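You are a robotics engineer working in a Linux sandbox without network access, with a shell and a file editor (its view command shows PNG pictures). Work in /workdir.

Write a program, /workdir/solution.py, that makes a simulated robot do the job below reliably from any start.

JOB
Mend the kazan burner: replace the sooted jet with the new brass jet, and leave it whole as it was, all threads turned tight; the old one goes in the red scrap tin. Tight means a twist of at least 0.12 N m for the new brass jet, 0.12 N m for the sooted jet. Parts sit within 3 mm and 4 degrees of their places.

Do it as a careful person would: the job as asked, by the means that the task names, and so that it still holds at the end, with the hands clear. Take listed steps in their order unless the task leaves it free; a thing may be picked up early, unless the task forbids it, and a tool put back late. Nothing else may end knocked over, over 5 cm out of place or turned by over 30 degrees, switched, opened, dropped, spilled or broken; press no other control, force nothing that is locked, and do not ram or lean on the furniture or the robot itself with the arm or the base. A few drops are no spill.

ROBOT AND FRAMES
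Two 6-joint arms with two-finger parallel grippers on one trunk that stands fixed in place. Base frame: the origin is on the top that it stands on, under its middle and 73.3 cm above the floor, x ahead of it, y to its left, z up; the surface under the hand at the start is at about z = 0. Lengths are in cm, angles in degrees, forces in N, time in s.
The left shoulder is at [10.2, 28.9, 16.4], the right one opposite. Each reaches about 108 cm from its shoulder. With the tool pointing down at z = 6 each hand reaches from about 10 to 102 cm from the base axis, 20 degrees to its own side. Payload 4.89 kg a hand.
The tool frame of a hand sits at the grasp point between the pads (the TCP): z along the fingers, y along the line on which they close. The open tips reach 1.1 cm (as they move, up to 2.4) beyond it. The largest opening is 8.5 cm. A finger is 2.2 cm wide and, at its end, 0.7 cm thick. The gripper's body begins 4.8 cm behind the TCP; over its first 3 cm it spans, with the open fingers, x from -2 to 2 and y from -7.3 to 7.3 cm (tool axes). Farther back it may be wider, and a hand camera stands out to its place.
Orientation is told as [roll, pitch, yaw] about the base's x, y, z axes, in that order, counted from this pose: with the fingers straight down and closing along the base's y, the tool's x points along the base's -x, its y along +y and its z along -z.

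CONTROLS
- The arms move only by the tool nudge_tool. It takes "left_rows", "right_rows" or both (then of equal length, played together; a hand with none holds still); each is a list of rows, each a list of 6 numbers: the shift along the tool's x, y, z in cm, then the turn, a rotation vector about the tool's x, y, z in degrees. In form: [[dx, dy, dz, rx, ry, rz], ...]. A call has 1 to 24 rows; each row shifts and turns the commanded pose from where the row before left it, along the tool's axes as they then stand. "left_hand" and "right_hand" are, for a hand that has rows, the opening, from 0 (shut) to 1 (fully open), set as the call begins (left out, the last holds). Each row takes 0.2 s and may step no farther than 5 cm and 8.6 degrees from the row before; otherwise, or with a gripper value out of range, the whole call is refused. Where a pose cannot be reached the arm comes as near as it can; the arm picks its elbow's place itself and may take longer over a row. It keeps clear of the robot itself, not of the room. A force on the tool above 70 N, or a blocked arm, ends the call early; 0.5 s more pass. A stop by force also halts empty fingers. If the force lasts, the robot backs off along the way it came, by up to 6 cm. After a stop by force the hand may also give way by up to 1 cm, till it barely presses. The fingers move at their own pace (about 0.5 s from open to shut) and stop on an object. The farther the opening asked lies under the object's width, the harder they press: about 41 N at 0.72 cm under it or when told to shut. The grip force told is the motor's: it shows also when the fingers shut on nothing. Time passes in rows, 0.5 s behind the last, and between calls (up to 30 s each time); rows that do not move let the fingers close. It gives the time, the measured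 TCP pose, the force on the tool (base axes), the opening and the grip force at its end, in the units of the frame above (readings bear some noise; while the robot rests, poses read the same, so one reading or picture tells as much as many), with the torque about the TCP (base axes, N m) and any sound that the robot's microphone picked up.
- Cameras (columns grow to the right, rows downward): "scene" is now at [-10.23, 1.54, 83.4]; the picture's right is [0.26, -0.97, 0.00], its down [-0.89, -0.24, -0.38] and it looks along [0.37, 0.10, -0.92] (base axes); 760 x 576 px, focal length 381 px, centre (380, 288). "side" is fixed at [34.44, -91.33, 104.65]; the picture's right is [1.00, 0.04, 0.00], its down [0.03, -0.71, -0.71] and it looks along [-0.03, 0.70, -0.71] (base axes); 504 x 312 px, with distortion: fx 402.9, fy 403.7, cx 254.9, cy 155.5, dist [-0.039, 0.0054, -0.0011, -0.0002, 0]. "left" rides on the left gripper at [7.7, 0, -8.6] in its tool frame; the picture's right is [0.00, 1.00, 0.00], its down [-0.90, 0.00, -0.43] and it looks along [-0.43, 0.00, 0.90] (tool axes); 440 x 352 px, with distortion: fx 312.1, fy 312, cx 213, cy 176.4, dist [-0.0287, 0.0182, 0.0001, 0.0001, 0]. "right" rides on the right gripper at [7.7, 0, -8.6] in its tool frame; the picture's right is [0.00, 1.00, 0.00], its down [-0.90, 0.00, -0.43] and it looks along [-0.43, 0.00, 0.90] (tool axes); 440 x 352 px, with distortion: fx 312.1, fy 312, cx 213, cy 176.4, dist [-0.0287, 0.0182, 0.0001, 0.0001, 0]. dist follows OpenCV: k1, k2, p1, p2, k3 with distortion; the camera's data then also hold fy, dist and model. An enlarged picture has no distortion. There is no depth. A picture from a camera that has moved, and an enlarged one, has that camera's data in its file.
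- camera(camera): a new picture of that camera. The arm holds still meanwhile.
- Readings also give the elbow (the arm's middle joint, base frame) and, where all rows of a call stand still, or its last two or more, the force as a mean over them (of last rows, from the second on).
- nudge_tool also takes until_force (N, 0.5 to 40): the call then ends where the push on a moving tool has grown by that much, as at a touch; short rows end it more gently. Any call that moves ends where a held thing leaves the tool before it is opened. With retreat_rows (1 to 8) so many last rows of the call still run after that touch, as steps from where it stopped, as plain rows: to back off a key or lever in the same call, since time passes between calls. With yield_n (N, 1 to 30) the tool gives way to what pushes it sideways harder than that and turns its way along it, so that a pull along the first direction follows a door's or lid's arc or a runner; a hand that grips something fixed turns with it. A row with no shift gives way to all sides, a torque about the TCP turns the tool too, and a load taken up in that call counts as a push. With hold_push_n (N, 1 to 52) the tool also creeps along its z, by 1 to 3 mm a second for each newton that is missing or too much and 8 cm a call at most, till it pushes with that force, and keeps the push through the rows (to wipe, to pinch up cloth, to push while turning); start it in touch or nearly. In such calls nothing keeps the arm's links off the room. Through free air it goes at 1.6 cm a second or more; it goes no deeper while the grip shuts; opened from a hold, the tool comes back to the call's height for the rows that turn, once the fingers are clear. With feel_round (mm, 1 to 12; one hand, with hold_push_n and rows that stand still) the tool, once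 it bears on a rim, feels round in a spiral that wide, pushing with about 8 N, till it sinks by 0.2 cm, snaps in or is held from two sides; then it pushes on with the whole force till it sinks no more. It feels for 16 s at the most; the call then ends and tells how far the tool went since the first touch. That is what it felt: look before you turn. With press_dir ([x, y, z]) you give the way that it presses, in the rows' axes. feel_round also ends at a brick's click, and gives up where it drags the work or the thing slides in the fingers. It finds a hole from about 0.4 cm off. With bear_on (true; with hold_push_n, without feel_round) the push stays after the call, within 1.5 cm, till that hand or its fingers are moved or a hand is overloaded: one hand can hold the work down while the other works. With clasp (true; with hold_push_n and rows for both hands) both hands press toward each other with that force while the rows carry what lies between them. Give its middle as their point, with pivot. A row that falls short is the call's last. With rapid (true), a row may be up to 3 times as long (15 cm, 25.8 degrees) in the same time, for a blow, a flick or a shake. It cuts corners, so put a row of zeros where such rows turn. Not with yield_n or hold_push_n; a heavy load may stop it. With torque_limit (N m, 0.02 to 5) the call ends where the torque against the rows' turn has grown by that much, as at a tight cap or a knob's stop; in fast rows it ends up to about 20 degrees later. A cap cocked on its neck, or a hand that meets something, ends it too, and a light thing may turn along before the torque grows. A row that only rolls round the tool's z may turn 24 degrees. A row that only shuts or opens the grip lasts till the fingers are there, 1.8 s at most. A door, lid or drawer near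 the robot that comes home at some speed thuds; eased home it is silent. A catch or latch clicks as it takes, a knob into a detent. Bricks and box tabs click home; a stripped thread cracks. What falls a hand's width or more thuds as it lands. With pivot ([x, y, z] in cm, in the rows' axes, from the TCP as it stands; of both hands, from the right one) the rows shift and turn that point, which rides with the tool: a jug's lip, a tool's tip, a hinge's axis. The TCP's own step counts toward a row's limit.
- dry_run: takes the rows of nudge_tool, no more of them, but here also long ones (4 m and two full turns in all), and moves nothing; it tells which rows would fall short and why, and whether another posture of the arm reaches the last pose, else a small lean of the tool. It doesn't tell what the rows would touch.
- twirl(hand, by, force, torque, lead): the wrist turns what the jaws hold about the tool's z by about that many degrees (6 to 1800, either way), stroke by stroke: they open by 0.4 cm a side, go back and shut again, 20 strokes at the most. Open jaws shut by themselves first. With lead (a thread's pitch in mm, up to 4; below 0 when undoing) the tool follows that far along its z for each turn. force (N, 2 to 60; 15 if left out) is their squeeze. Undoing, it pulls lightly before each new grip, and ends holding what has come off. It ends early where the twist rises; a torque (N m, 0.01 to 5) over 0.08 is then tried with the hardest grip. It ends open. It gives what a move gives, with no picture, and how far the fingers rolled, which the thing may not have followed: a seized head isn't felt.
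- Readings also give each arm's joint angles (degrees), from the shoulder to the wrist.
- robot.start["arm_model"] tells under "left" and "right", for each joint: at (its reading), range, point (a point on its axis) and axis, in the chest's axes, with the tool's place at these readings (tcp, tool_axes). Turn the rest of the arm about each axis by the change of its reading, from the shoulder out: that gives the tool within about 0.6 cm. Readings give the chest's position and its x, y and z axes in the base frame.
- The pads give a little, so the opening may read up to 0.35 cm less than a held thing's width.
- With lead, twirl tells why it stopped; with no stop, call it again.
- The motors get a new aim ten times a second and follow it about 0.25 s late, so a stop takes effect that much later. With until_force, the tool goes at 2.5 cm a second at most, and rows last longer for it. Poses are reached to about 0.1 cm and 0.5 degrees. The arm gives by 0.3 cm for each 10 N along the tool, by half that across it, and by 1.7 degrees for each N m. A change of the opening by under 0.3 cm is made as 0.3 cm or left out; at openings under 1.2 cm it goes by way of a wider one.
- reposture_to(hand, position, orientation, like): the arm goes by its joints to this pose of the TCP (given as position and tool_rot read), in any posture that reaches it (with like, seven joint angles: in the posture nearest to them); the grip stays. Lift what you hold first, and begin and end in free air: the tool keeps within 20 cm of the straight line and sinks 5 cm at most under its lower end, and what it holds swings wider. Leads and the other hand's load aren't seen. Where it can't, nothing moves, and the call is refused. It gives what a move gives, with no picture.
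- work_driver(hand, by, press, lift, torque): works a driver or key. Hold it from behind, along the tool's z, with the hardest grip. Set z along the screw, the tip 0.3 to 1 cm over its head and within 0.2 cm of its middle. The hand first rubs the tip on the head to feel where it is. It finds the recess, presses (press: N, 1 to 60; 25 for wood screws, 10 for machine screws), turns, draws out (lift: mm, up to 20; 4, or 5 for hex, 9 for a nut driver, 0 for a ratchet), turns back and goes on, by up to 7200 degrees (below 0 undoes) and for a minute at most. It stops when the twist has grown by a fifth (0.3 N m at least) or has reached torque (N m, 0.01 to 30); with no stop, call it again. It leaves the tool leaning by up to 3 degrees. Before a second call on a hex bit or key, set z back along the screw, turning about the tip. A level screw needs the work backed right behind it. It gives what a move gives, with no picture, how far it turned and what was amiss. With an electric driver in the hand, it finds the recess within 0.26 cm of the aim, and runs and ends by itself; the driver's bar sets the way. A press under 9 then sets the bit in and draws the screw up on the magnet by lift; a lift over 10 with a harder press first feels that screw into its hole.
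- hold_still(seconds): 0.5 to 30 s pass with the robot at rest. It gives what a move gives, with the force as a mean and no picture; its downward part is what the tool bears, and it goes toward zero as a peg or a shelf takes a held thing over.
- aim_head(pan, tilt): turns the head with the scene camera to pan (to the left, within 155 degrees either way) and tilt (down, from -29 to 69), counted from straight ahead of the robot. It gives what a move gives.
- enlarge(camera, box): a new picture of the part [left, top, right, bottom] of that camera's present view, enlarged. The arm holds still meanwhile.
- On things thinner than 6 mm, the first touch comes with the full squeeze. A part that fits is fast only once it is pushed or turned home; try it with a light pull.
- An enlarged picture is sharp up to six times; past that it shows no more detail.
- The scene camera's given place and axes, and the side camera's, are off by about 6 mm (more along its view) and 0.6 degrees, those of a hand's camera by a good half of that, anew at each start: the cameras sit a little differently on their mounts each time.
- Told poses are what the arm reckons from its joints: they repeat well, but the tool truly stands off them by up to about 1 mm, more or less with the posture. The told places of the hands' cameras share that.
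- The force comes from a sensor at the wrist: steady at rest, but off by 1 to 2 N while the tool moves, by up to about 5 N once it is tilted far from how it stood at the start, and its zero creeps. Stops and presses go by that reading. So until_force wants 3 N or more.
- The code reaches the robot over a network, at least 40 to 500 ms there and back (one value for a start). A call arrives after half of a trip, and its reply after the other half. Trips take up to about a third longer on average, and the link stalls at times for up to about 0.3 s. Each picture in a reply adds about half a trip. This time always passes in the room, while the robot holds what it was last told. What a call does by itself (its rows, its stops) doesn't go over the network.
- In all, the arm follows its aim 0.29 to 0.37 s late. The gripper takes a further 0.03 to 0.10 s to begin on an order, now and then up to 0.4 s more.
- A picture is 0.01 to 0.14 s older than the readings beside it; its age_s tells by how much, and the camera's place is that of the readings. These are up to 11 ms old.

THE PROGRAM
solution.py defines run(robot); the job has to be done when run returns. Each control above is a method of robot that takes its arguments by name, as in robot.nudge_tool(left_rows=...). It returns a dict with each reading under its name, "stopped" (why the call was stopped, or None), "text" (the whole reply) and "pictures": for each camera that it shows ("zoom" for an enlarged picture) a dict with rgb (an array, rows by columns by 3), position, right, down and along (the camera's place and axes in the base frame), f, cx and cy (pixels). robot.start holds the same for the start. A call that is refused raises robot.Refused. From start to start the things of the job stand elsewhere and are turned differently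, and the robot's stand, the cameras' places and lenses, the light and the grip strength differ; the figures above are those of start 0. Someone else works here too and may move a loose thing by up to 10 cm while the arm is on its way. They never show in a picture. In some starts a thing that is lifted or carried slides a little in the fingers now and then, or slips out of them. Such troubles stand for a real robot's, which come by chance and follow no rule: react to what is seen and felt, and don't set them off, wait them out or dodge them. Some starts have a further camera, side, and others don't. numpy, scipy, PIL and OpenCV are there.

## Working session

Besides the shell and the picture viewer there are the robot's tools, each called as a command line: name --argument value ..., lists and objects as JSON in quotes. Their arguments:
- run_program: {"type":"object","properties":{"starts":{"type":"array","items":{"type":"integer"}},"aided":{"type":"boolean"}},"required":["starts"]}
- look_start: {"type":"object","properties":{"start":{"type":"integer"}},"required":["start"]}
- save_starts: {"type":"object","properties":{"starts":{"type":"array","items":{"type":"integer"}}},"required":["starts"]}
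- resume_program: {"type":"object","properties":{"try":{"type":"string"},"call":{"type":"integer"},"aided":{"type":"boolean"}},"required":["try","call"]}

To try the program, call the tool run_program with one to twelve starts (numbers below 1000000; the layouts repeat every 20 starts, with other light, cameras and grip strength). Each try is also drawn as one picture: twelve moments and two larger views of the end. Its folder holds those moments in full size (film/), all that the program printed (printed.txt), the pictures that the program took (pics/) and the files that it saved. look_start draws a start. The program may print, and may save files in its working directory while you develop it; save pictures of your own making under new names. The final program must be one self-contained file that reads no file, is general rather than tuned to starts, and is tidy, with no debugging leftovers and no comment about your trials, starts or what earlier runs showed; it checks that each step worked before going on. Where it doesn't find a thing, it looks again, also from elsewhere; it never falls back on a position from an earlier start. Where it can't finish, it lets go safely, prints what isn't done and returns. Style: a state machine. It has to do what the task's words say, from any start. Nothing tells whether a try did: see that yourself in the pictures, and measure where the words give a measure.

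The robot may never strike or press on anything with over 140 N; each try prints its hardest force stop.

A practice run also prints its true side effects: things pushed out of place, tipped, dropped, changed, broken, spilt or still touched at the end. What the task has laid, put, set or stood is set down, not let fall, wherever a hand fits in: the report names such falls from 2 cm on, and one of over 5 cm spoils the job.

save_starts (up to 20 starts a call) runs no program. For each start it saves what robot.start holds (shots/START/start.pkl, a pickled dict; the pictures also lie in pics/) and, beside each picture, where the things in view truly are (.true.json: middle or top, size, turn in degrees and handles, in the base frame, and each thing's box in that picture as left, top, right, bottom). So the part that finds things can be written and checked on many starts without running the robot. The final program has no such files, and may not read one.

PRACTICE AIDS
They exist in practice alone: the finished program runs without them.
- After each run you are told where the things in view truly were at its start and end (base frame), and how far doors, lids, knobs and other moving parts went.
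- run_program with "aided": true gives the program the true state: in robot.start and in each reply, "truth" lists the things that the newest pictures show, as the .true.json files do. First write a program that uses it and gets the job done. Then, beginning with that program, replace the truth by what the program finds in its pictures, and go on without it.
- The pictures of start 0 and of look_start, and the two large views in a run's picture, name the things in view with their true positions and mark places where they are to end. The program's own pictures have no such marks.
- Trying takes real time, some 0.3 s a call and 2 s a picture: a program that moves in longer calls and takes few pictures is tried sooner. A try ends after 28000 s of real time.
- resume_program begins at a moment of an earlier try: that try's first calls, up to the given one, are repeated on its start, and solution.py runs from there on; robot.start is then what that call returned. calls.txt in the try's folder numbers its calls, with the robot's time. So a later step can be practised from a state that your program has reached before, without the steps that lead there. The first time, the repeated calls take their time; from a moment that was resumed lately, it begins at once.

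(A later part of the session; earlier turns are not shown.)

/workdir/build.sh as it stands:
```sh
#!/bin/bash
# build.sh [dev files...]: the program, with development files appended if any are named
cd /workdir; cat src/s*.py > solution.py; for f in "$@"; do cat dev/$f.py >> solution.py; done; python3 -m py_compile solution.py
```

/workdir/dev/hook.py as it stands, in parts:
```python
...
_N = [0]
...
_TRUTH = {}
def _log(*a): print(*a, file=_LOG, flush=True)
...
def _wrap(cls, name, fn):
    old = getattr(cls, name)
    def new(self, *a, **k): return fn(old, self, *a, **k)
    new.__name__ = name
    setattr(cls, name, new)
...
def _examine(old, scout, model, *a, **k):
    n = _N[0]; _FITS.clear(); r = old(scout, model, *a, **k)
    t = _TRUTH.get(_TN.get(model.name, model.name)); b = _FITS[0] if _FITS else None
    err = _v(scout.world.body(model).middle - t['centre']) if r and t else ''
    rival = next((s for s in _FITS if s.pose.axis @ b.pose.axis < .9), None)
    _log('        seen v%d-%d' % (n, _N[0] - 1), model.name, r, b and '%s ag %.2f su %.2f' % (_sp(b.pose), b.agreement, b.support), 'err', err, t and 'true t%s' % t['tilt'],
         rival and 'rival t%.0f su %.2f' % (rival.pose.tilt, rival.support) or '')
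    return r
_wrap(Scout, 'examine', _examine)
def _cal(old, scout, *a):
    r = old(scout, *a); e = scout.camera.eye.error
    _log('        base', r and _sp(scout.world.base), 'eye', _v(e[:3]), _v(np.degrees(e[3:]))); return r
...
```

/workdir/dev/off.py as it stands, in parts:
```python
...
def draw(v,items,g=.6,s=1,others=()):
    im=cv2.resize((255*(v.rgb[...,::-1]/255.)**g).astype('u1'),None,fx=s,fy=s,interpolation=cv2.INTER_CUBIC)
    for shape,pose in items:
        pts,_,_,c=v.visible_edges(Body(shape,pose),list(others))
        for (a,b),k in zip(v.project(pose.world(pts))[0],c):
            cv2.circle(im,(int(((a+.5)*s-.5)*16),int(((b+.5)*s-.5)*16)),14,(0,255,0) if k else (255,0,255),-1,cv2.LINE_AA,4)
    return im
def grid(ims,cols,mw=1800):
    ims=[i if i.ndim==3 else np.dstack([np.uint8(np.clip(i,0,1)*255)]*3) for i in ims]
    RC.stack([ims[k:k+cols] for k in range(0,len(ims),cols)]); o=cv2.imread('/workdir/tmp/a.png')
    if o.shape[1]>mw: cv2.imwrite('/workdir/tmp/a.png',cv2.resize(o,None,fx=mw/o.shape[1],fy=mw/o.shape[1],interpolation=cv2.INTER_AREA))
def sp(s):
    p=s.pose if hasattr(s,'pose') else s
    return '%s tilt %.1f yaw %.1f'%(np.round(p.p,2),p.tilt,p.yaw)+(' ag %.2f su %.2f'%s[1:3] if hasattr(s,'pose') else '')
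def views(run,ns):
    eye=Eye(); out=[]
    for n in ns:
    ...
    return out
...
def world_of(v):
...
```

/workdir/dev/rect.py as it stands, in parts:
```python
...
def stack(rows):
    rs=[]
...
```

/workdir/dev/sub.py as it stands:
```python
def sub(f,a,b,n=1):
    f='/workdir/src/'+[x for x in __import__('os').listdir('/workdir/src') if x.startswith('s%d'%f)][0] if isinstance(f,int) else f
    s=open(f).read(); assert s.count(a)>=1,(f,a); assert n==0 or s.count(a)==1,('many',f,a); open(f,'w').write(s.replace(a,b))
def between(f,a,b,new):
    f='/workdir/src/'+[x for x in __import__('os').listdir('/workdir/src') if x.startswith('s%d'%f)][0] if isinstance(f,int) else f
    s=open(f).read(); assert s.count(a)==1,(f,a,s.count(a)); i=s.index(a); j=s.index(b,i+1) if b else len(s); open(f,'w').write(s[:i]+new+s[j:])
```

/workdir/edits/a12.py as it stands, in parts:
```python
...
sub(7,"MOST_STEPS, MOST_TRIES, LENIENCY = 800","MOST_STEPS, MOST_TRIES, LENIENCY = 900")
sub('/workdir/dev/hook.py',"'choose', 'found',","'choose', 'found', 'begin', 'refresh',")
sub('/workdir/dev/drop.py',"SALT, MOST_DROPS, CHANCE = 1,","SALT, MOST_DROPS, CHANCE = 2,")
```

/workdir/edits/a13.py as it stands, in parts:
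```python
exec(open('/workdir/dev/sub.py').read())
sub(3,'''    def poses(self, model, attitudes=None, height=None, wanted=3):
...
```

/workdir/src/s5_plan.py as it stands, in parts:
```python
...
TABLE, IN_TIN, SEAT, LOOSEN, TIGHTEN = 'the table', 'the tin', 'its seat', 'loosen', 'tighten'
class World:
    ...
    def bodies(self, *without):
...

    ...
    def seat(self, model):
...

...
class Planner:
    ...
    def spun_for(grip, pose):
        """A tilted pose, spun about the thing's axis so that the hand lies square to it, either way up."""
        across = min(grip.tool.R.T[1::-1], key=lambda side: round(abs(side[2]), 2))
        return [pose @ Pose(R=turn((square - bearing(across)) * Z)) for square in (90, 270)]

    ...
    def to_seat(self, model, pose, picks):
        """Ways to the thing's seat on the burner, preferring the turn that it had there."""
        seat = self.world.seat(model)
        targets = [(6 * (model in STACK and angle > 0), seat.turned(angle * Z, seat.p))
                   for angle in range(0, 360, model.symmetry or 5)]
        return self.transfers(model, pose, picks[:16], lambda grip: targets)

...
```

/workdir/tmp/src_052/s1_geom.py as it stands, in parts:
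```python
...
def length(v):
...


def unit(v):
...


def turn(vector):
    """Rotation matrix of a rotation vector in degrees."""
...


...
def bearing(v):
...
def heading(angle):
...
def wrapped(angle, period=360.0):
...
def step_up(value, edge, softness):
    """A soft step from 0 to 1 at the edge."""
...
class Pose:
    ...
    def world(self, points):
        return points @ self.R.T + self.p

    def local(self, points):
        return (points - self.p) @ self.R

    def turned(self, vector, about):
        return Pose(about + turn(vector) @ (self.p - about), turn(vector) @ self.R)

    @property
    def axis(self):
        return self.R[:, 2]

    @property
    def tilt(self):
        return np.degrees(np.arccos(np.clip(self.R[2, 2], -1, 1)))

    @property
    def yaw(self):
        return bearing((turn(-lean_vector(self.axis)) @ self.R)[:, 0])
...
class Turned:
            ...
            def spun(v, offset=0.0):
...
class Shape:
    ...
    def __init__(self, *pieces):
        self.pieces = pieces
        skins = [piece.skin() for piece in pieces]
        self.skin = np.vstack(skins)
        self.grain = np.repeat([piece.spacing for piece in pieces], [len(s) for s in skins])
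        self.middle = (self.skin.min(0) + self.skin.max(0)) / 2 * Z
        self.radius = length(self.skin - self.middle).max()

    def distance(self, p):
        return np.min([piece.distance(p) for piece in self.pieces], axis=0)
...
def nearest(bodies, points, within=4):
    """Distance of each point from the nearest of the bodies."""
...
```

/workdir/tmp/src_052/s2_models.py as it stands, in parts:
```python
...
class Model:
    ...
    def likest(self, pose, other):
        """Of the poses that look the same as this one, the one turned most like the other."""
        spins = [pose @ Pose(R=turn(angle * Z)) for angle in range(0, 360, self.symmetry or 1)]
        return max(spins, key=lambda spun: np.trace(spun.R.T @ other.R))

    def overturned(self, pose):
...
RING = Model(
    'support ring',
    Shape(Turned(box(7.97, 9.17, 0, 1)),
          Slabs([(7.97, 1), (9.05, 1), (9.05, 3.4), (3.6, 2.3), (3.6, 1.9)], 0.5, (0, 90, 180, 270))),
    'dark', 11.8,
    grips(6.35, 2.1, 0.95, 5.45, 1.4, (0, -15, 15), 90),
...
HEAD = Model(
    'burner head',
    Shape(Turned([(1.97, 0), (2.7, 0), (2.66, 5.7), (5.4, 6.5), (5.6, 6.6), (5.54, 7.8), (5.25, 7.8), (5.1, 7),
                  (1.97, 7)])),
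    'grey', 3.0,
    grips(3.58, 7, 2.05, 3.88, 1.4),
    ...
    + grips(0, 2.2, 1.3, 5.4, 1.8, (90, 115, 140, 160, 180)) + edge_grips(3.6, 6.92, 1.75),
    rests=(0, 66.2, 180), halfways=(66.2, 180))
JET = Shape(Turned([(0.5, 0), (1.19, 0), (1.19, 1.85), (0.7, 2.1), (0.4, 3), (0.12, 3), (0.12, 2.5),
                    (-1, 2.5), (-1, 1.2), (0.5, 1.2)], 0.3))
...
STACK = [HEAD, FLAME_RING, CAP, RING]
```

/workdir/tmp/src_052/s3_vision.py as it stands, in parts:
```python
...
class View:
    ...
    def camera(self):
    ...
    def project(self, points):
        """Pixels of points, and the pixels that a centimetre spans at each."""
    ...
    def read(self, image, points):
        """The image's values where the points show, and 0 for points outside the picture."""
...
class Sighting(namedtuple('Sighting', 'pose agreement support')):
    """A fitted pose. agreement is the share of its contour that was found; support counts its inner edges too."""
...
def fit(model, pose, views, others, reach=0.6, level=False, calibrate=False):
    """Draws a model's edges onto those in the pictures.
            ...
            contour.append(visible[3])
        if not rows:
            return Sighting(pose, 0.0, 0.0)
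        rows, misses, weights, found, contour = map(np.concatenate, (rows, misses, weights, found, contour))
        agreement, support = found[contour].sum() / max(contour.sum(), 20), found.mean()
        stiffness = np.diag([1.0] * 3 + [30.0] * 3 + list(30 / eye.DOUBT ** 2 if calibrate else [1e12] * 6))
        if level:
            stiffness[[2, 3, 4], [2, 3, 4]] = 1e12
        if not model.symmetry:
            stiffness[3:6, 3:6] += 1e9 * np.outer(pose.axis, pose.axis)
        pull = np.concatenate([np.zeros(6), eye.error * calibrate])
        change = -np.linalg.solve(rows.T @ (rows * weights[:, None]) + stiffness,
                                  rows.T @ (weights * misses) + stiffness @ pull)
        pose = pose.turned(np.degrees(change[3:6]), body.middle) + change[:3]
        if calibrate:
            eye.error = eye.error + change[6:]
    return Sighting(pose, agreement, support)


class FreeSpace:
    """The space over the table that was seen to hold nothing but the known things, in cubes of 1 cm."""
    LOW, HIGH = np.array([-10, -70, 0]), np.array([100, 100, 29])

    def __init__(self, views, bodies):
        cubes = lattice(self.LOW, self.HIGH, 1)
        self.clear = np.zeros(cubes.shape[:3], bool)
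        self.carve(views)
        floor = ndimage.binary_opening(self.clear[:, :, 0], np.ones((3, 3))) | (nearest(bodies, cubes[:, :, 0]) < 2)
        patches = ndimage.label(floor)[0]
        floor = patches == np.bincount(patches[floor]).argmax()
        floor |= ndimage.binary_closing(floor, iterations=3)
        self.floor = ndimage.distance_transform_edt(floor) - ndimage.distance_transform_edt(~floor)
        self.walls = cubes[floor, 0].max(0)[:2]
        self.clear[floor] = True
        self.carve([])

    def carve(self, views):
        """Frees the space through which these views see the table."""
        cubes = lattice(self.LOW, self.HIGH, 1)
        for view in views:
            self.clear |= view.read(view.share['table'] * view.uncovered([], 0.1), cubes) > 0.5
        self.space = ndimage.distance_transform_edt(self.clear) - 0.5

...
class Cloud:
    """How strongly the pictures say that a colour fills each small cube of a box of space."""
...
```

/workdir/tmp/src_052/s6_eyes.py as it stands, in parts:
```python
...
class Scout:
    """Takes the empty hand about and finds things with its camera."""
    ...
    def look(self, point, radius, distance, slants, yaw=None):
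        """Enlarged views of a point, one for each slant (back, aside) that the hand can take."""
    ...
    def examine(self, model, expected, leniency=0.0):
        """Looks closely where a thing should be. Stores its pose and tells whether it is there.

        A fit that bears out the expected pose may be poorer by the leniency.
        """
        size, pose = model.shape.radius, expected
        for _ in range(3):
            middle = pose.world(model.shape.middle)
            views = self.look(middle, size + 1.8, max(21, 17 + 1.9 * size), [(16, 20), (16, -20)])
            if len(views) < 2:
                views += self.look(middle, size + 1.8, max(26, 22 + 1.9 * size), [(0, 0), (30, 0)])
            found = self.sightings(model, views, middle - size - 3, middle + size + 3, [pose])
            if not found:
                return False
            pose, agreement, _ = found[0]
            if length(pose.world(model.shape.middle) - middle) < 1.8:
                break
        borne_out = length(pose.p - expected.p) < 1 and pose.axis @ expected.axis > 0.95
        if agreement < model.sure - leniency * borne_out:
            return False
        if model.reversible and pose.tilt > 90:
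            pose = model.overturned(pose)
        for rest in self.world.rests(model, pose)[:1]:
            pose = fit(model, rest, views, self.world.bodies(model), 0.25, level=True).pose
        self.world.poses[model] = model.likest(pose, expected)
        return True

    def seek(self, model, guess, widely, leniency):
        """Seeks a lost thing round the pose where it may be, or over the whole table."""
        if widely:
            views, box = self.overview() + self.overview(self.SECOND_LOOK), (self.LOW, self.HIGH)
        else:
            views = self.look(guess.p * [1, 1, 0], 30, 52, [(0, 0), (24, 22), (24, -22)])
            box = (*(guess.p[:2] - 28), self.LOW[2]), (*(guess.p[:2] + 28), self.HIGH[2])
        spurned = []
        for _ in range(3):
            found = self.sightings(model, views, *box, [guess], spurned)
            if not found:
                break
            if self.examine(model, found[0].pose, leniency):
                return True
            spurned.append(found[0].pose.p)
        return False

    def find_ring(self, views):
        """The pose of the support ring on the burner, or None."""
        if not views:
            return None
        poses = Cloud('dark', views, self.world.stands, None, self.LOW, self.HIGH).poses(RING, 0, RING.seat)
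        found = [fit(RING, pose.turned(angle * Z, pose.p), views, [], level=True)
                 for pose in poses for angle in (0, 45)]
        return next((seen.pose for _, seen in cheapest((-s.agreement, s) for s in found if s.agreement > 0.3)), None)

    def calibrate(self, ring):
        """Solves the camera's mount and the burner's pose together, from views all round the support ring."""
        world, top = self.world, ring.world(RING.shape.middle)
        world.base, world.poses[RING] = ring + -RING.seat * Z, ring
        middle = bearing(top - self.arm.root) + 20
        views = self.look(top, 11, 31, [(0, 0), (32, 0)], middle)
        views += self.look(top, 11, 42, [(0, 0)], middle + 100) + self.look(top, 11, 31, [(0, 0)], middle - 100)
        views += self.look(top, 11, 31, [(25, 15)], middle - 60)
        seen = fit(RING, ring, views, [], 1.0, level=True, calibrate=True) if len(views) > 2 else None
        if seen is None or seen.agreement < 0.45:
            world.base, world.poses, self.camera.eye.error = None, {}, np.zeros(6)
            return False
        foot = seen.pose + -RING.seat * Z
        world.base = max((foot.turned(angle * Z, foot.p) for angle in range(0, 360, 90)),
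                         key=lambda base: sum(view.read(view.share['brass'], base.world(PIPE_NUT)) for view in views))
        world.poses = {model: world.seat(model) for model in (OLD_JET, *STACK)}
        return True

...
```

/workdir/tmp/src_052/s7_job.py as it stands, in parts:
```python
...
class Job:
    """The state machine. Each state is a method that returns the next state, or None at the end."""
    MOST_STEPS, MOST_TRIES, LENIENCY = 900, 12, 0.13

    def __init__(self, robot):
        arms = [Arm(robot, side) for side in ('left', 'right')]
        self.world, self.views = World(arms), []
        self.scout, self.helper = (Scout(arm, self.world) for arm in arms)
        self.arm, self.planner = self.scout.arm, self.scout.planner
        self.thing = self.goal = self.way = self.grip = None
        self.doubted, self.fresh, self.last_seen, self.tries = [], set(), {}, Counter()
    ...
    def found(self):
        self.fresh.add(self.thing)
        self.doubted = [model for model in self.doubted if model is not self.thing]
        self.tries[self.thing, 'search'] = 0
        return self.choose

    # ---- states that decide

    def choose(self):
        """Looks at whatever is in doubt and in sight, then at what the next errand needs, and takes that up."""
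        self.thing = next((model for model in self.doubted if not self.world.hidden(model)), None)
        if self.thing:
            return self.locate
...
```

```bash
cd /workdir; for s in 0 3 5 6; do grep -h "ports\|base\|unreach\|stop" runs/053_start$s/log.txt; done; cat > tmp/q.py <<'E'
exec(open('/workdir/dev/off.py').read())
ims=[]
for s in (0,3,5,6):
    run='053_start%d'%s; n=len(glob.glob('/workdir/runs/%s/v*.pkl'%run))
    vs=views(run,range(n-6,n)); w=world_of(vs[0]); seat=w.seat(HEAD)
    row=[]
    for v in vs:
        ang,zz=np.meshgrid(np.arange(0,360,1.),np.arange(6,0,-.05))
        pts=np.stack([2.68*np.cos(np.radians(ang)),2.68*np.sin(np.radians(ang)),zz],-1)
        px=np.float32(v.project(seat.world(pts))[0])
        un=cv2.remap((255*(v.rgb[...,::-1]/255.)**.6).astype('u1'),px,None,cv2.INTER_LINEAR)
        c=seat.local(v.camera.p); un[(pts[...,:2]*(c-pts)[...,:2]).sum(-1)<0]=0
        for a in range(0,360,45): un[:6,a]=(0,255,0)
        for z in range(0,120,20): un[z,:8]=(0,255,0)
        im=cv2.resize(draw(v,[]),(360,288))
        ims.append(np.vstack([im,un]))
    print(sp(w.base))
grid(ims,6,2000)
E
python3 tmp/q.py
```

```text
        base (37.00 15.10 -0.00) t0.0 y-90 eye (-0.02 0.20 -0.85) (-0.20 0.07 0.00)
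ports (55, 0) 11 13 (39.56 28.63 19.75) l29.6 s-101 97.0
ports (62, 0) 13 15 (22.59 10.01 17.96) l36.2 s19 106.9
ports (68, 0) 15 17 (33.97 -1.08 16.31) l42.3 s79 115.1
        base (36.95 4.95 -0.00) t0.0 y-90 eye (0.30 -0.05 0.04) (0.13 0.06 -0.01)
ports (55, 0) 11 13 (34.68 18.55 19.79) l29.5 s-80 93.9
ports (62, 0) 13 15 (42.30 19.41 17.96) l36.2 s-110 100.4
ports (68, 0) 15 17 (31.23 -10.46 16.32) l42.4 s70 112.3
        base (36.93 15.06 0.00) t0.0 y30 eye (0.34 0.09 0.64) (-0.11 0.14 -0.02)
ports (55, 0) 11 13 (45.85 25.43 19.78) l29.7 s-131 104.2
ports (62, 0) 13 15 (27.00 3.57 18.02) l36.4 s49 117.7
ports (68, 0) 15 17 (21.43 9.69 16.30) l42.6 s19 126.0
        base (32.11 10.03 0.00) t0.0 y-90 eye (0.01 -0.12 0.19) (0.08 0.08 -0.02)
ports (55, 0) 11 13 (37.00 22.94 19.82) l29.4 s-111 95.7
ports (62, 0) 13 15 (17.03 7.58 17.93) l36.3 s9 105.2
ports (68, 0) 15 17 (34.75 -6.23 16.28) l42.6 s100 113.8
[37.  15.1 -0. ] tilt 0.0 yaw -90.0
[36.95  4.95 -0.  ] tilt 0.0 yaw -90.3
[36.93 15.06  0.  ] tilt 0.0 yaw 30.1
[32.11 10.03  0.  ] tilt 0.0 yaw -90.3
```

View /workdir/tmp/a.png

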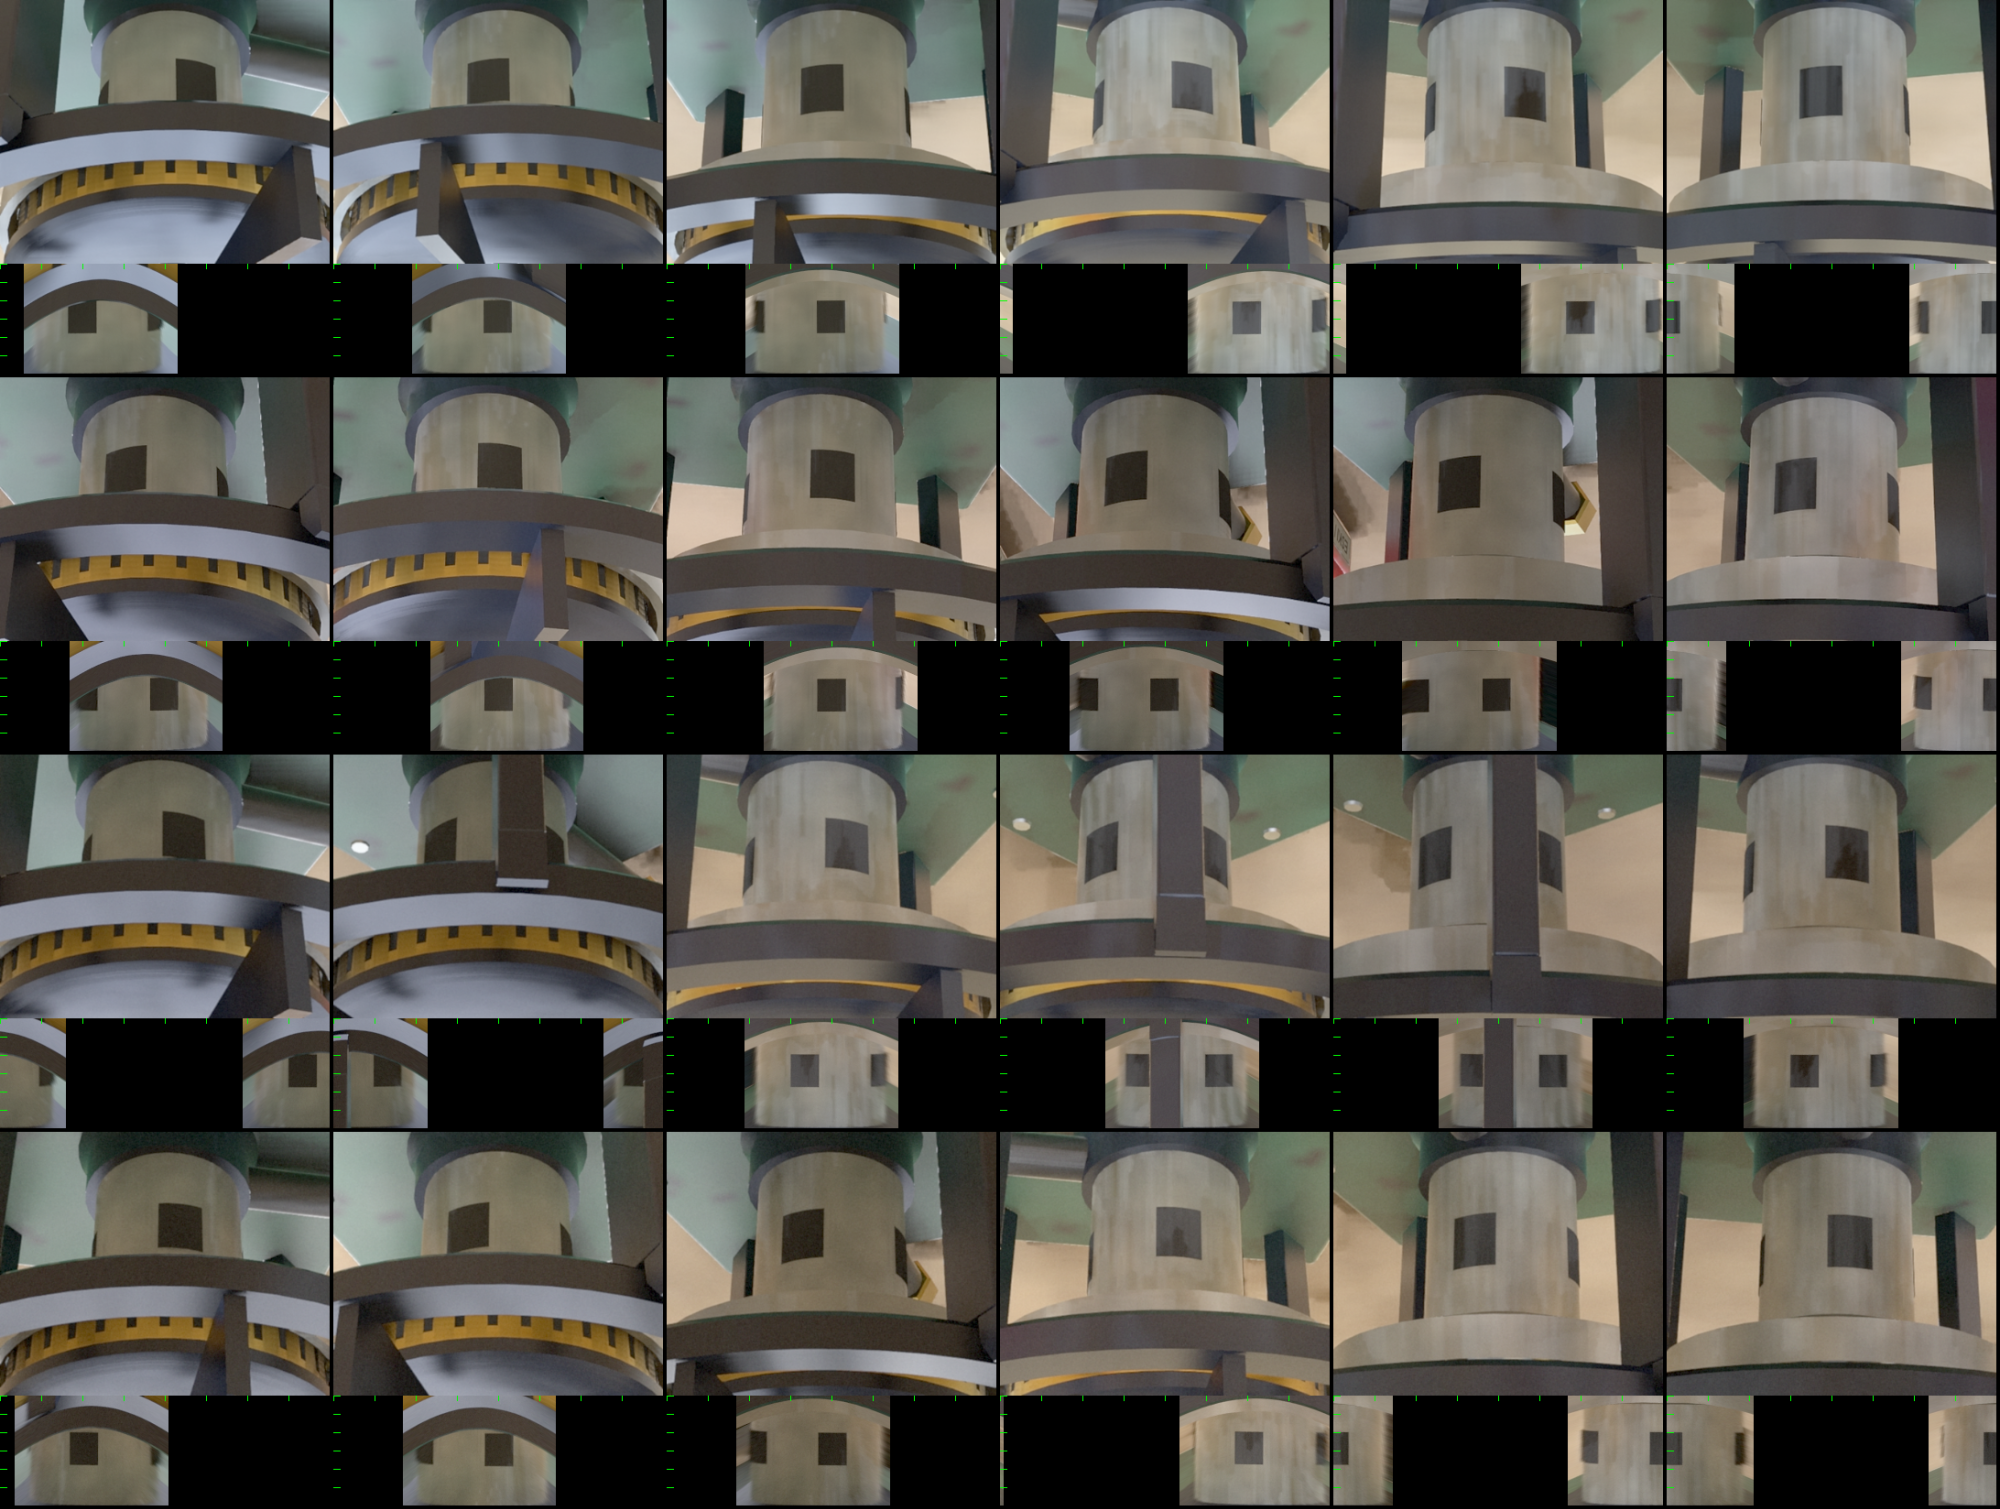

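```bash
cd /workdir; cat runs/053_start5/log.txt; grep -h "  base" runs/*/log.txt | awk '{print $6}' | sort | uniq -c; grep -l "base .* y30" runs/*/log.txt; cat > tmp/q.py <<'E'
exec(open('/workdir/dev/off.py').read())
run='053_start5'
vs=views(run,range(0,11)); w=world_of(views(run,[11])[0])
ring=w.seat(RING)
grid([draw(v,[(RING.shape,ring)]) for v in vs],4)
for k in (0,1,2,3,4): print(k, vs[k].told.p.round(1))
E
python3 tmp/q.py
```

```text
    2 make_room                            cpu0.2  
        base (36.93 15.06 0.00) t0.0 y30 eye (0.34 0.09 0.64) (-0.11 0.14 -0.02)
   93 survey                               cpu11.4  
ports (55, 0) 11 13 (45.85 25.43 19.78) l29.7 s-131 104.2
ports (62, 0) 13 15 (27.00 3.57 18.02) l36.4 s49 117.7
ports (68, 0) 15 17 (21.43 9.69 16.30) l42.6 s19 126.0
      5 t0.0
      3 y-89
     96 y-90
      1 y30
runs/053_start5/log.txt
0 [ 48.1 -20.   60. ]
1 [ 26.  -19.9  60. ]
2 [44.1 54.  60.1]
3 [48.  14.1 60. ]
4 [22.   3.9 60. ]
```

View /workdir/tmp/a.png

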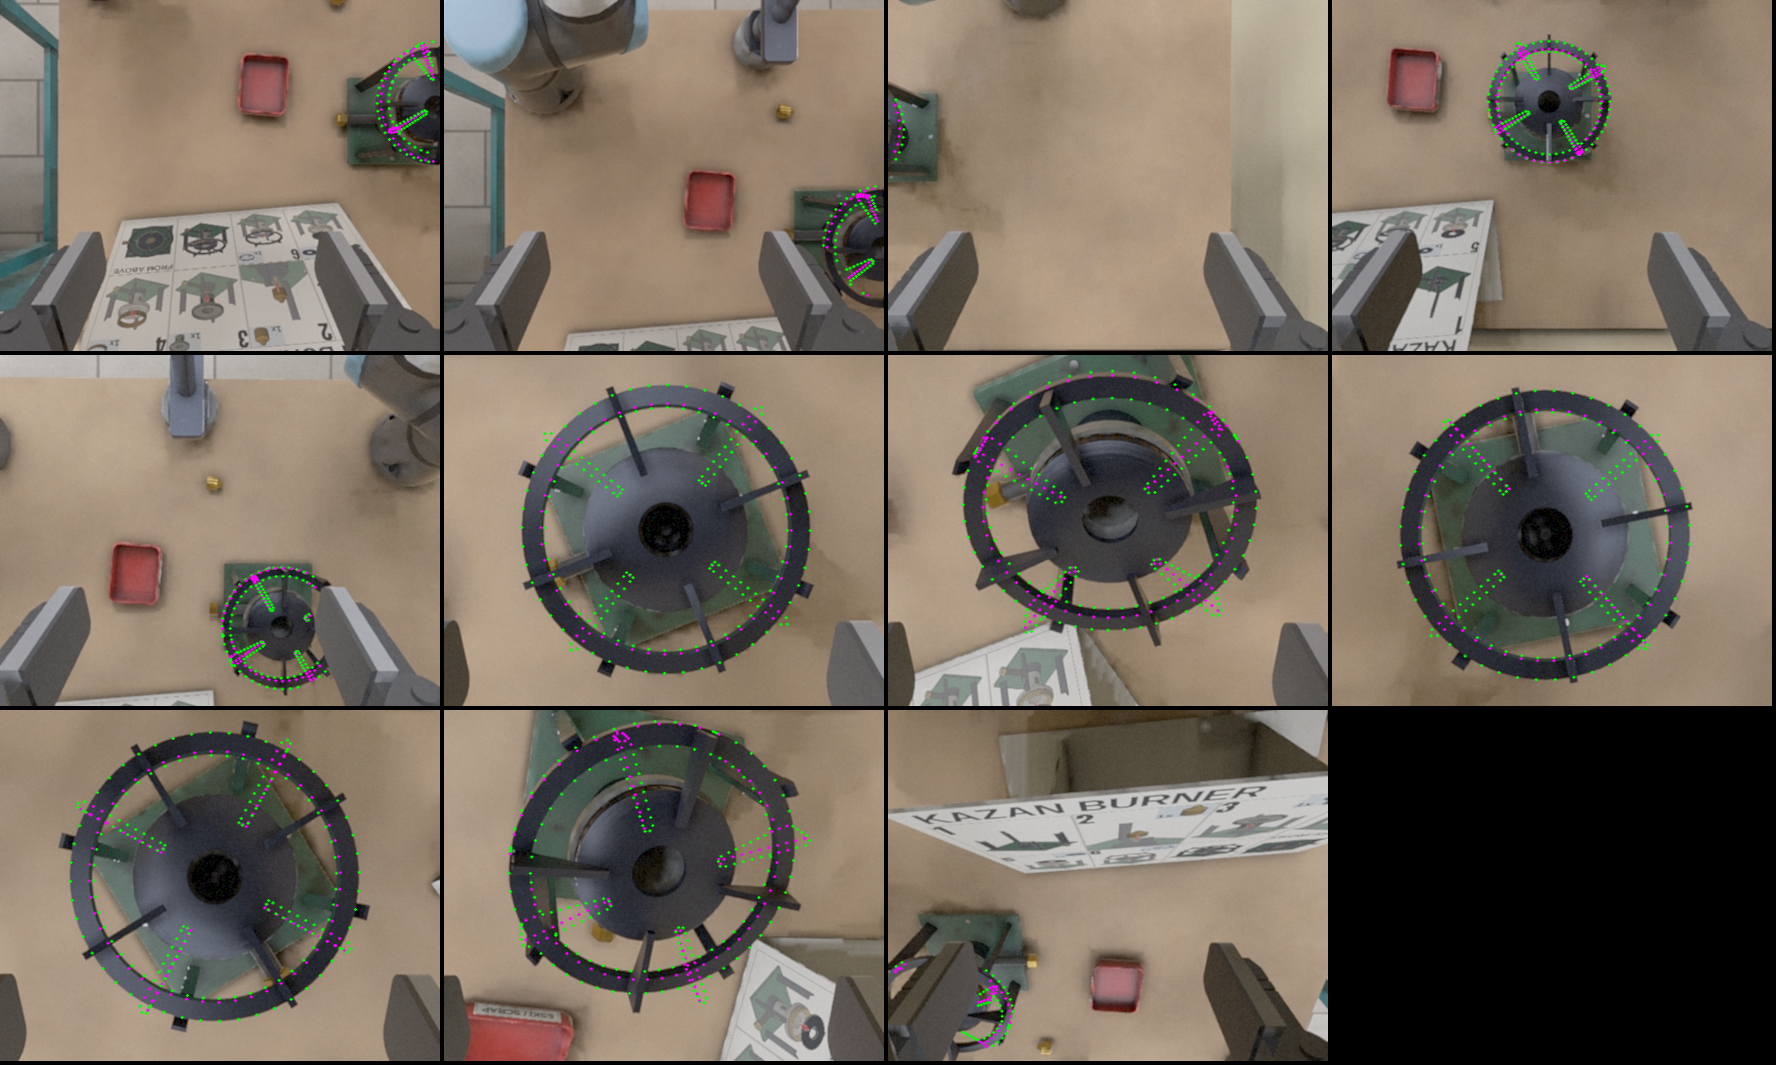

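```bash
cd /workdir; cat > edits/a14.py <<'E'
exec(open('/workdir/dev/sub.py').read())
sub(1, """        self.radius = length(self.skin - self.middle).max()
""", """        self.radius = length(self.skin - self.middle).max()
        self.is_round = all(isinstance(piece, Turned) for piece in pieces)
""")
sub(2, '''        """Of the poses that look the same as this one, the one turned most like the other."""
        spins = [pose @ Pose(R=turn(angle * Z)) for angle in range(0, 360, self.symmetry or 1)]
        return max(spins, key=lambda spun: np.trace(spun.R.T @ other.R))
''', '''        """Of the poses with the same outline as this one, the one turned most like the other."""
        spins = [pose.spun(angle) for angle in np.arange(0, 360, 0.5 if self.shape.is_round else self.symmetry)]
        return max(spins, key=lambda spun: np.trace(spun.R.T @ other.R))
''')
sub(1, """    @property
    def axis(self):
""", """    def spun(self, angle):
        return self @ Pose(R=turn(angle * Z))

    @property
    def axis(self):
""")
sub(2, """    rests=(0, 66.2, 180), halfways=(66.2, 180))
""", """    rests=(0, 66.2, 180), halfways=(66.2, 180), symmetry=90)
PORT_RADIUS, PORT_HEIGHT, PORT_SPAN = 2.68, 2.8, 31
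""")
sub(3, "        if not model.symmetry:\n", "        if model.shape.is_round:\n")
sub(3, """    return Sighting(pose, agreement, support)

""", '''    return Sighting(pose, agreement, support)


def fit_spin(model, pose, views, others, level=False):
    """The best of the fits that start from a pose spun to any angle."""
    return max((fit(model, pose.spun(angle), views, others, level=level) for angle in range(0, model.symmetry, 10)),
               key=lambda seen: seen.merit)


def port_angle(pose, views, others):
    """The angle from the head's x axis to its nearest dark air port, or None where the views do not show it."""
    outward = np.array([heading(angle) for angle in range(360)])
    band, below = (pose.world(PORT_RADIUS * outward + height * Z) for height in (PORT_HEIGHT, PORT_HEIGHT - 1.4))
    dark, weight = np.zeros(360), np.zeros(360)
    for view in views:
        light, sight = view.tone.mean(2), unit(view.camera.p - band)
        lines = band[:, None] + sight[:, None] * np.arange(0.5, 20, 0.5)[:, None]
        facing = ((outward @ pose.R.T * sight).sum(1) - 0.4).clip(0) * (nearest(others, lines).min(1) > 0.2)
        dark += facing * step_up(0.88 * view.read(light, below) - view.read(light, band), 0, 0.4)
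        weight += facing
    dark, weight = dark.reshape(4, 90).sum(0), weight.reshape(4, 90).sum(0)
    ports = np.array([np.abs(wrapped(np.arange(90) - angle, 90)) < PORT_SPAN / 2 for angle in range(90)])
    misfits = np.abs(ports - (dark + 0.01) / (weight + 0.02)).mean(1)
    return wrapped(misfits.argmin(), 90) if misfits.min() < 0.15 else None

''')
sub(5, "[pose @ Pose(R=turn((square - bearing(across)) * Z)) for square in (90, 270)]", "[pose.spun(square - bearing(across)) for square in (90, 270)]")
sub(5, """        targets = [(6 * (model in STACK and angle > 0), seat.turned(angle * Z, seat.p))
                   for angle in range(0, 360, model.symmetry or 5)]
""", """        targets = [(6 * (model in STACK and angle > 0), seat.spun(angle))
                   for angle in range(0, 360, model.symmetry or 5)]
""")
sub(6, """            pose, agreement, _ = found[0]
""", """            pose, agreement, _ = found[0]
            if model is RING:
                pose, agreement, _ = fit_spin(RING, pose, views, self.world.bodies(RING))
""")
sub(6, '''    def seek(self, model, guess, widely, leniency):
''', '''    def read_ports(self):
        """Looks under the rim of the upright head, and stores how its air ports are turned."""
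        pose, others = self.world.poses[HEAD], self.world.bodies(HEAD)
        views = self.look(pose.world(PORT_HEIGHT * Z), 4.5, 30, [(60, 0), (60, 0)])
        if views:
            angle = port_angle(fit(HEAD, pose, views, others, 0.25, level=True).pose, views, others)
            self.world.poses[HEAD] = pose.spun(angle or 0)

    def seek(self, model, guess, widely, leniency):
''')
sub(6, """        found = [fit(RING, pose.turned(angle * Z, pose.p), views, [], level=True)
                 for pose in poses for angle in (0, 45)]
""", """        found = [fit_spin(RING, pose, views, [], level=True) for pose in poses]
""")
sub(6, """        foot = seen.pose + -RING.seat * Z
        world.base = max((foot.turned(angle * Z, foot.p) for angle in range(0, 360, 90)),
""", """        ring = fit_spin(RING, seen.pose, views, [], level=True).pose
        foot = fit(RING, ring, views, [], level=True, calibrate=True).pose + -RING.seat * Z
        world.base = max((foot.spun(angle) for angle in range(0, 360, 90)),
""")
sub(7, """        self.tries[self.thing, 'search'] = 0
        return self.choose
""", '''        self.tries[self.thing, 'search'] = 0
        going_back = self.thing is HEAD and self.jet_tight and self.world.poses[HEAD].tilt < 5
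        return self.read_ports if going_back and self.tries[HEAD, SEAT] < self.MOST_TURNS else self.choose

    def read_ports(self):
        """Only its air ports tell whether the head is turned as it was."""
        self.scout.read_ports()
        return self.choose
''')
sub(7, "MOST_STEPS, MOST_TRIES, LENIENCY = 900, 12, 0.13", "MOST_STEPS, MOST_TRIES, MOST_TURNS, LENIENCY = 900, 12, 4, 0.13")
E
python3 edits/a14.py; ./build.sh; cat > tmp/q.py <<'E'
exec(open('/workdir/dev/off.py').read())
for s in (0,3,5,6):
    run='053_start%d'%s
    vs=views(run,range(11,17)); w=world_of(vs[0]); others=w.bodies(HEAD)
    out=[]
    for sel in ([0],[1],[2],[3],[4],[5],[0,1],[2,3],[4,5]):
        v=[vs[k] for k in sel]; p=Pose(w.base.p+3*Z); 
        f=fit(HEAD,p,v,others,.25,level=True)
        out.append((port_angle(p,v,others),port_angle(f.pose,v,others)))
    print(s,[(a and int(a),b and int(b)) for a,b in out])
# spin scan on the calibration views of many runs
runs=sorted(glob.glob('/workdir/runs/05[13]_*'))+sorted(glob.glob('/workdir/runs/049_*'))
for r in runs:
    run=r.split('/')[-1]
    try:
        allv=views(run,range(0,14))
    except Exception as e: print(run,e); continue
    first=next(k for k,v in enumerate(allv) if v.d['base'] and len(v.d['poses'])>1)
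    cal=[k for k,v in enumerate(allv) if v.d['base'] and len(v.d['poses'])==1]
    ov=views(run,range(cal[0])); vs=views(run,cal); w=world_of(vs[0])
    t=time.time(); poses=Cloud('dark',ov,w.stands,None,Scout.LOW,Scout.HIGH).poses(RING,0,RING.seat)
    found=[fit_spin(RING,p,ov,[],level=True) for p in poses]; b=max(found,key=lambda s:s.agreement); t1=time.time()-t
    start=Pose(b.pose.p,turn(35*Z)); t=time.time()
    seen=fit(RING,start,vs,[],1.0,level=True,calibrate=True)
    m=[fit(RING,seen.pose.spun(a),vs,[],level=True) for a in range(0,90,10)]
    s2=max(m,key=lambda s:s.merit); s3=fit(RING,s2.pose,vs,[],level=True,calibrate=True)
    print(run,'ov yaw %.1f ag %.2f (%.0fs)'%(wrapped(b.pose.yaw,90),b.agreement,t1),'wrong %.2f'%seen.agreement,' '.join('%.0f:%.2f'%(wrapped(k.pose.yaw,90),k.merit) for k in m),'final %.1f %.2f'%(wrapped(s3.pose.yaw,90),s3.agreement),'%.0fs'%(time.time()-t),flush=True)
E
timeout 560 python3 tmp/q.py
```

```text
0 [(-1, -1), (-1, -1), (-1, -2), (-1, np.float64(0.0)), (-1, 1), (-1, -2), (-1, -2), (-1, -1), (-1, -1)]
3 [(-2, 1), (np.float64(0.0), np.float64(0.0)), (-1, np.float64(0.0)), (-1, 1), (-3, -3), (np.float64(0.0), np.float64(0.0)), (-1, 1), (-1, 1), (-1, -1)]
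5 [(np.float64(0.0), -1), (-2, np.float64(0.0)), (np.float64(0.0), np.float64(0.0)), (-2, -1), (-1, -1), (np.float64(0.0), 1), (-1, 1), (-1, 1), (np.float64(0.0), 1)]
6 [(1, 1), (np.float64(0.0), 1), (np.float64(0.0), 1), (1, np.float64(0.0)), (1, -1), (1, np.float64(0.0)), (np.float64(0.0), 1), (1, np.float64(0.0)), (1, np.float64(0.0))]
051_start27 ov yaw -0.4 ag 0.50 (3s) wrong 0.53 37:0.98 -44:1.04 -35:0.99 -23:0.96 -6:1.08 -0:1.53 -0:1.53 14:0.97 28:0.98 final -0.1 0.81 2s
051_start32 ov yaw -0.1 ag 0.67 (3s) wrong 0.54 43:1.03 -44:1.04 -31:0.97 -20:0.95 -0:1.57 -0:1.57 -0:1.57 18:0.98 30:0.95 final -0.2 0.83 2s
051_start40 ov yaw -0.2 ag 0.68 (3s) wrong 0.51 43:1.02 -44:1.02 -33:0.93 -21:0.94 -0:1.53 -0:1.53 -0:1.53 17:0.93 29:0.91 final -0.3 0.82 2s
051_start41 ov yaw -0.4 ag 0.61 (3s) wrong 0.48 43:0.95 -44:0.97 -34:0.90 -22:0.89 -0:1.56 -0:1.56 -0:1.56 14:0.93 29:0.90 final -0.2 0.83 2s
051_start42 ov yaw -0.3 ag 0.69 (3s) wrong 0.50 43:0.96 -44:0.96 -32:0.91 -21:0.91 -0:1.57 -0:1.57 -0:1.57 15:0.90 29:0.89 final -0.2 0.83 1s
051_start43 ov yaw 0.1 ag 0.77 (3s) wrong 0.51 38:0.94 -44:0.99 -34:0.95 -23:0.90 -4:1.07 0:1.55 0:1.55 13:0.97 29:0.95 final 0.0 0.82 2s
051_start44 ov yaw -0.2 ag 0.63 (3s) wrong 0.52 43:1.02 -44:1.03 -32:0.96 -21:0.95 -0:1.50 -0:1.50 -0:1.50 17:0.93 29:0.90 final -0.2 0.80 1s
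051_start46 ov yaw 0.3 ag 0.71 (3s) wrong 0.53 44:1.01 -43:1.00 -31:0.95 -18:0.94 0:1.58 0:1.58 0:1.58 17:0.95 31:0.92 final 0.2 0.84 1s
051_start48 ov yaw -0.1 ag 0.59 (3s) wrong 0.51 44:0.99 -44:0.99 -32:0.94 -19:0.91 -0:1.51 -0:1.51 -0:1.51 18:0.92 30:0.87 final -0.2 0.81 1s
051_start51 ov yaw -0.2 ag 0.70 (3s) wrong 0.51 40:0.97 -43:1.03 -32:0.96 -21:0.96 0:1.58 0:1.59 0:1.59 16:0.96 29:0.93 final 0.1 0.85 2s
051_start53 ov yaw 0.2 ag 0.76 (3s) wrong 0.52 40:1.01 -44:1.08 -33:1.01 -23:0.95 -4:1.11 -0:1.58 -0:1.58 15:0.97 28:0.99 final -0.1 0.84 2s
051_start58 ov yaw -0.0 ag 0.53 (3s) wrong 0.49 39:0.95 -44:1.00 -34:0.93 -21:0.93 -5:1.04 0:1.48 0:1.49 16:0.94 28:0.92 final 0.2 0.80 2s
053_start0 ov yaw 0.1 ag 0.55 (3s) wrong 0.50 44:0.96 -44:0.95 -33:0.89 -19:0.87 0:1.54 0:1.54 0:1.54 15:0.85 30:0.85 final 0.0 0.83 2s
053_start3 ov yaw -0.3 ag 0.77 (3s) wrong 0.48 37:0.85 -44:0.94 -35:0.89 -23:0.84 -4:1.02 -0:1.53 -0:1.53 11:0.91 28:0.87 final -0.3 0.83 2s
053_start5 ov yaw 1.1 ag 0.54 (3s) wrong 0.47 43:0.94 -44:0.96 -33:0.89 -22:0.89 -0:1.52 -0:1.51 -0:1.52 14:0.89 29:0.87 final -0.1 0.81 2s
053_start6 ov yaw -0.7 ag 0.65 (3s) wrong 0.52 42:0.96 -44:1.01 -32:0.97 -20:0.97 -0:1.56 -0:1.56 -0:1.56 17:0.96 31:0.94 final -0.3 0.82 1s
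049_start10 ov yaw 0.1 ag 0.59 (3s) wrong 0.51 44:1.00 -43:0.99 -29:0.93 -20:0.92 -0:1.56 -0:1.56 -0:1.56 18:0.90 32:0.94 final -0.1 0.84 2s
049_start16 ov yaw -0.3 ag 0.75 (3s) wrong 0.50 43:0.95 -42:0.93 -29:0.92 -15:0.89 -0:1.58 -0:1.58 -0:1.58 18:0.91 33:0.91 final -0.4 0.84 1s
049_start21 ov yaw -0.2 ag 0.77 (3s) wrong 0.48 43:0.96 -44:0.94 -34:0.90 -22:0.84 -0:1.54 -0:1.54 -0:1.54 12:0.91 28:0.88 final -0.2 0.82 2s
049_start23 ov yaw 0.2 ag 0.76 (3s) wrong 0.51 36:0.95 -44:0.95 -35:0.90 -24:0.88 -7:0.98 -0:1.54 -0:1.54 11:0.92 27:0.90 final -0.1 0.82 2s
049_start27 ov yaw -0.3 ag 0.53 (3s) wrong 0.51 39:0.99 -44:1.02 -34:0.97 -22:0.92 -5:1.07 -0:1.50 -0:1.50 15:0.95 29:0.98 final -0.1 0.80 2s
049_start29 ov yaw 0.0 ag 0.61 (3s) wrong 0.50 44:0.96 -43:0.97 -30:0.85 -17:0.92 0:1.56 0:1.56 0:1.56 17:0.92 32:0.91 final 0.2 0.83 2s
049_start32 ov yaw 0.0 ag 0.66 (3s) wrong 0.53 41:0.97 -44:1.04 -32:0.96 -22:0.96 -1:1.28 -0:1.56 -0:1.56 16:0.98 29:0.97 final -0.2 0.83 2s
049_start34 ov yaw -0.0 ag 0.68 (3s) wrong 0.48 40:0.92 -44:0.93 -35:0.91 -21:0.89 0:1.56 0:1.56 0:1.56 12:0.91 28:0.88 final 0.2 0.83 1s
049_start35 ov yaw 0.0 ag 0.54 (3s) wrong 0.50 40:0.95 -44:1.00 -34:0.95 -23:0.90 -6:1.05 0:1.52 0:1.52 14:0.96 27:0.93 final 0.2 0.81 2s
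049_start37 ov yaw -0.1 ag 0.70 (3s) wrong 0.54 42:1.00 -44:1.06 -33:0.99 -20:0.98 0:1.60 0:1.59 0:1.59 16:0.98 29:0.98 final 0.2 0.86 1s
049_start39 ov yaw -0.1 ag 0.66 (3s) wrong 0.52 40:0.97 -44:1.01 -34:0.95 -23:0.92 -4:1.11 -0:1.61 -0:1.61 13:0.99 29:0.94 final -0.2 0.86 2s
049_start45 ov yaw 0.2 ag 0.68 (3s) wrong 0.47 43:0.94 -44:0.95 -34:0.88 -22:0.87 -0:1.54 -0:1.54 -0:1.54 15:0.85 28:0.88 final -0.0 0.83 1s
```

```bash
cd /workdir; python3 - <<'E'
exec(open('/workdir/dev/sub.py').read())
sub('/workdir/dev/hook.py', "def _cal(old, scout, *a):", '''def _ports(old, scout):
    n, before = _N[0], scout.world.poses[HEAD]; old(scout); t = _TRUTH.get('burner head')
    _log('        ports v%d-%d assumed %.1f read %.1f true %s' % (n, _N[0] - 1, before.yaw, scout.world.poses[HEAD].yaw, t and t['yaw']))
_wrap(Scout, 'read_ports', _ports)
def _cal(old, scout, *a):''')
sub('/workdir/dev/hook.py', "t and 'true t%s' % t['tilt']", "t and 'true t%s y%s' % (t['tilt'], t['yaw'])")
E
./build.sh hook; cat dev/sum.sh
```

```text
#!/bin/bash
# short digest of the logs of a run: only what is not routine
for d in $(ls -d /workdir/runs/$1_start* | sort -t t -k4 -n); do echo "== $(basename $d) $(tail -1 $d/log.txt | cut -c1-40) plans $(grep -c ' plan ' $d/log.txt)"; grep -n -E "SLID|DROP|lost|blocked|short|False|divert|search|drag|Traceback|Error|sound|give_up|escape" $d/log.txt | sed 's/  */ /g' | awk '{k=$2 $3; if (k!=p) print; p=k}' | head -${3:-14} | cut -c1-${2:-110}; done
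```

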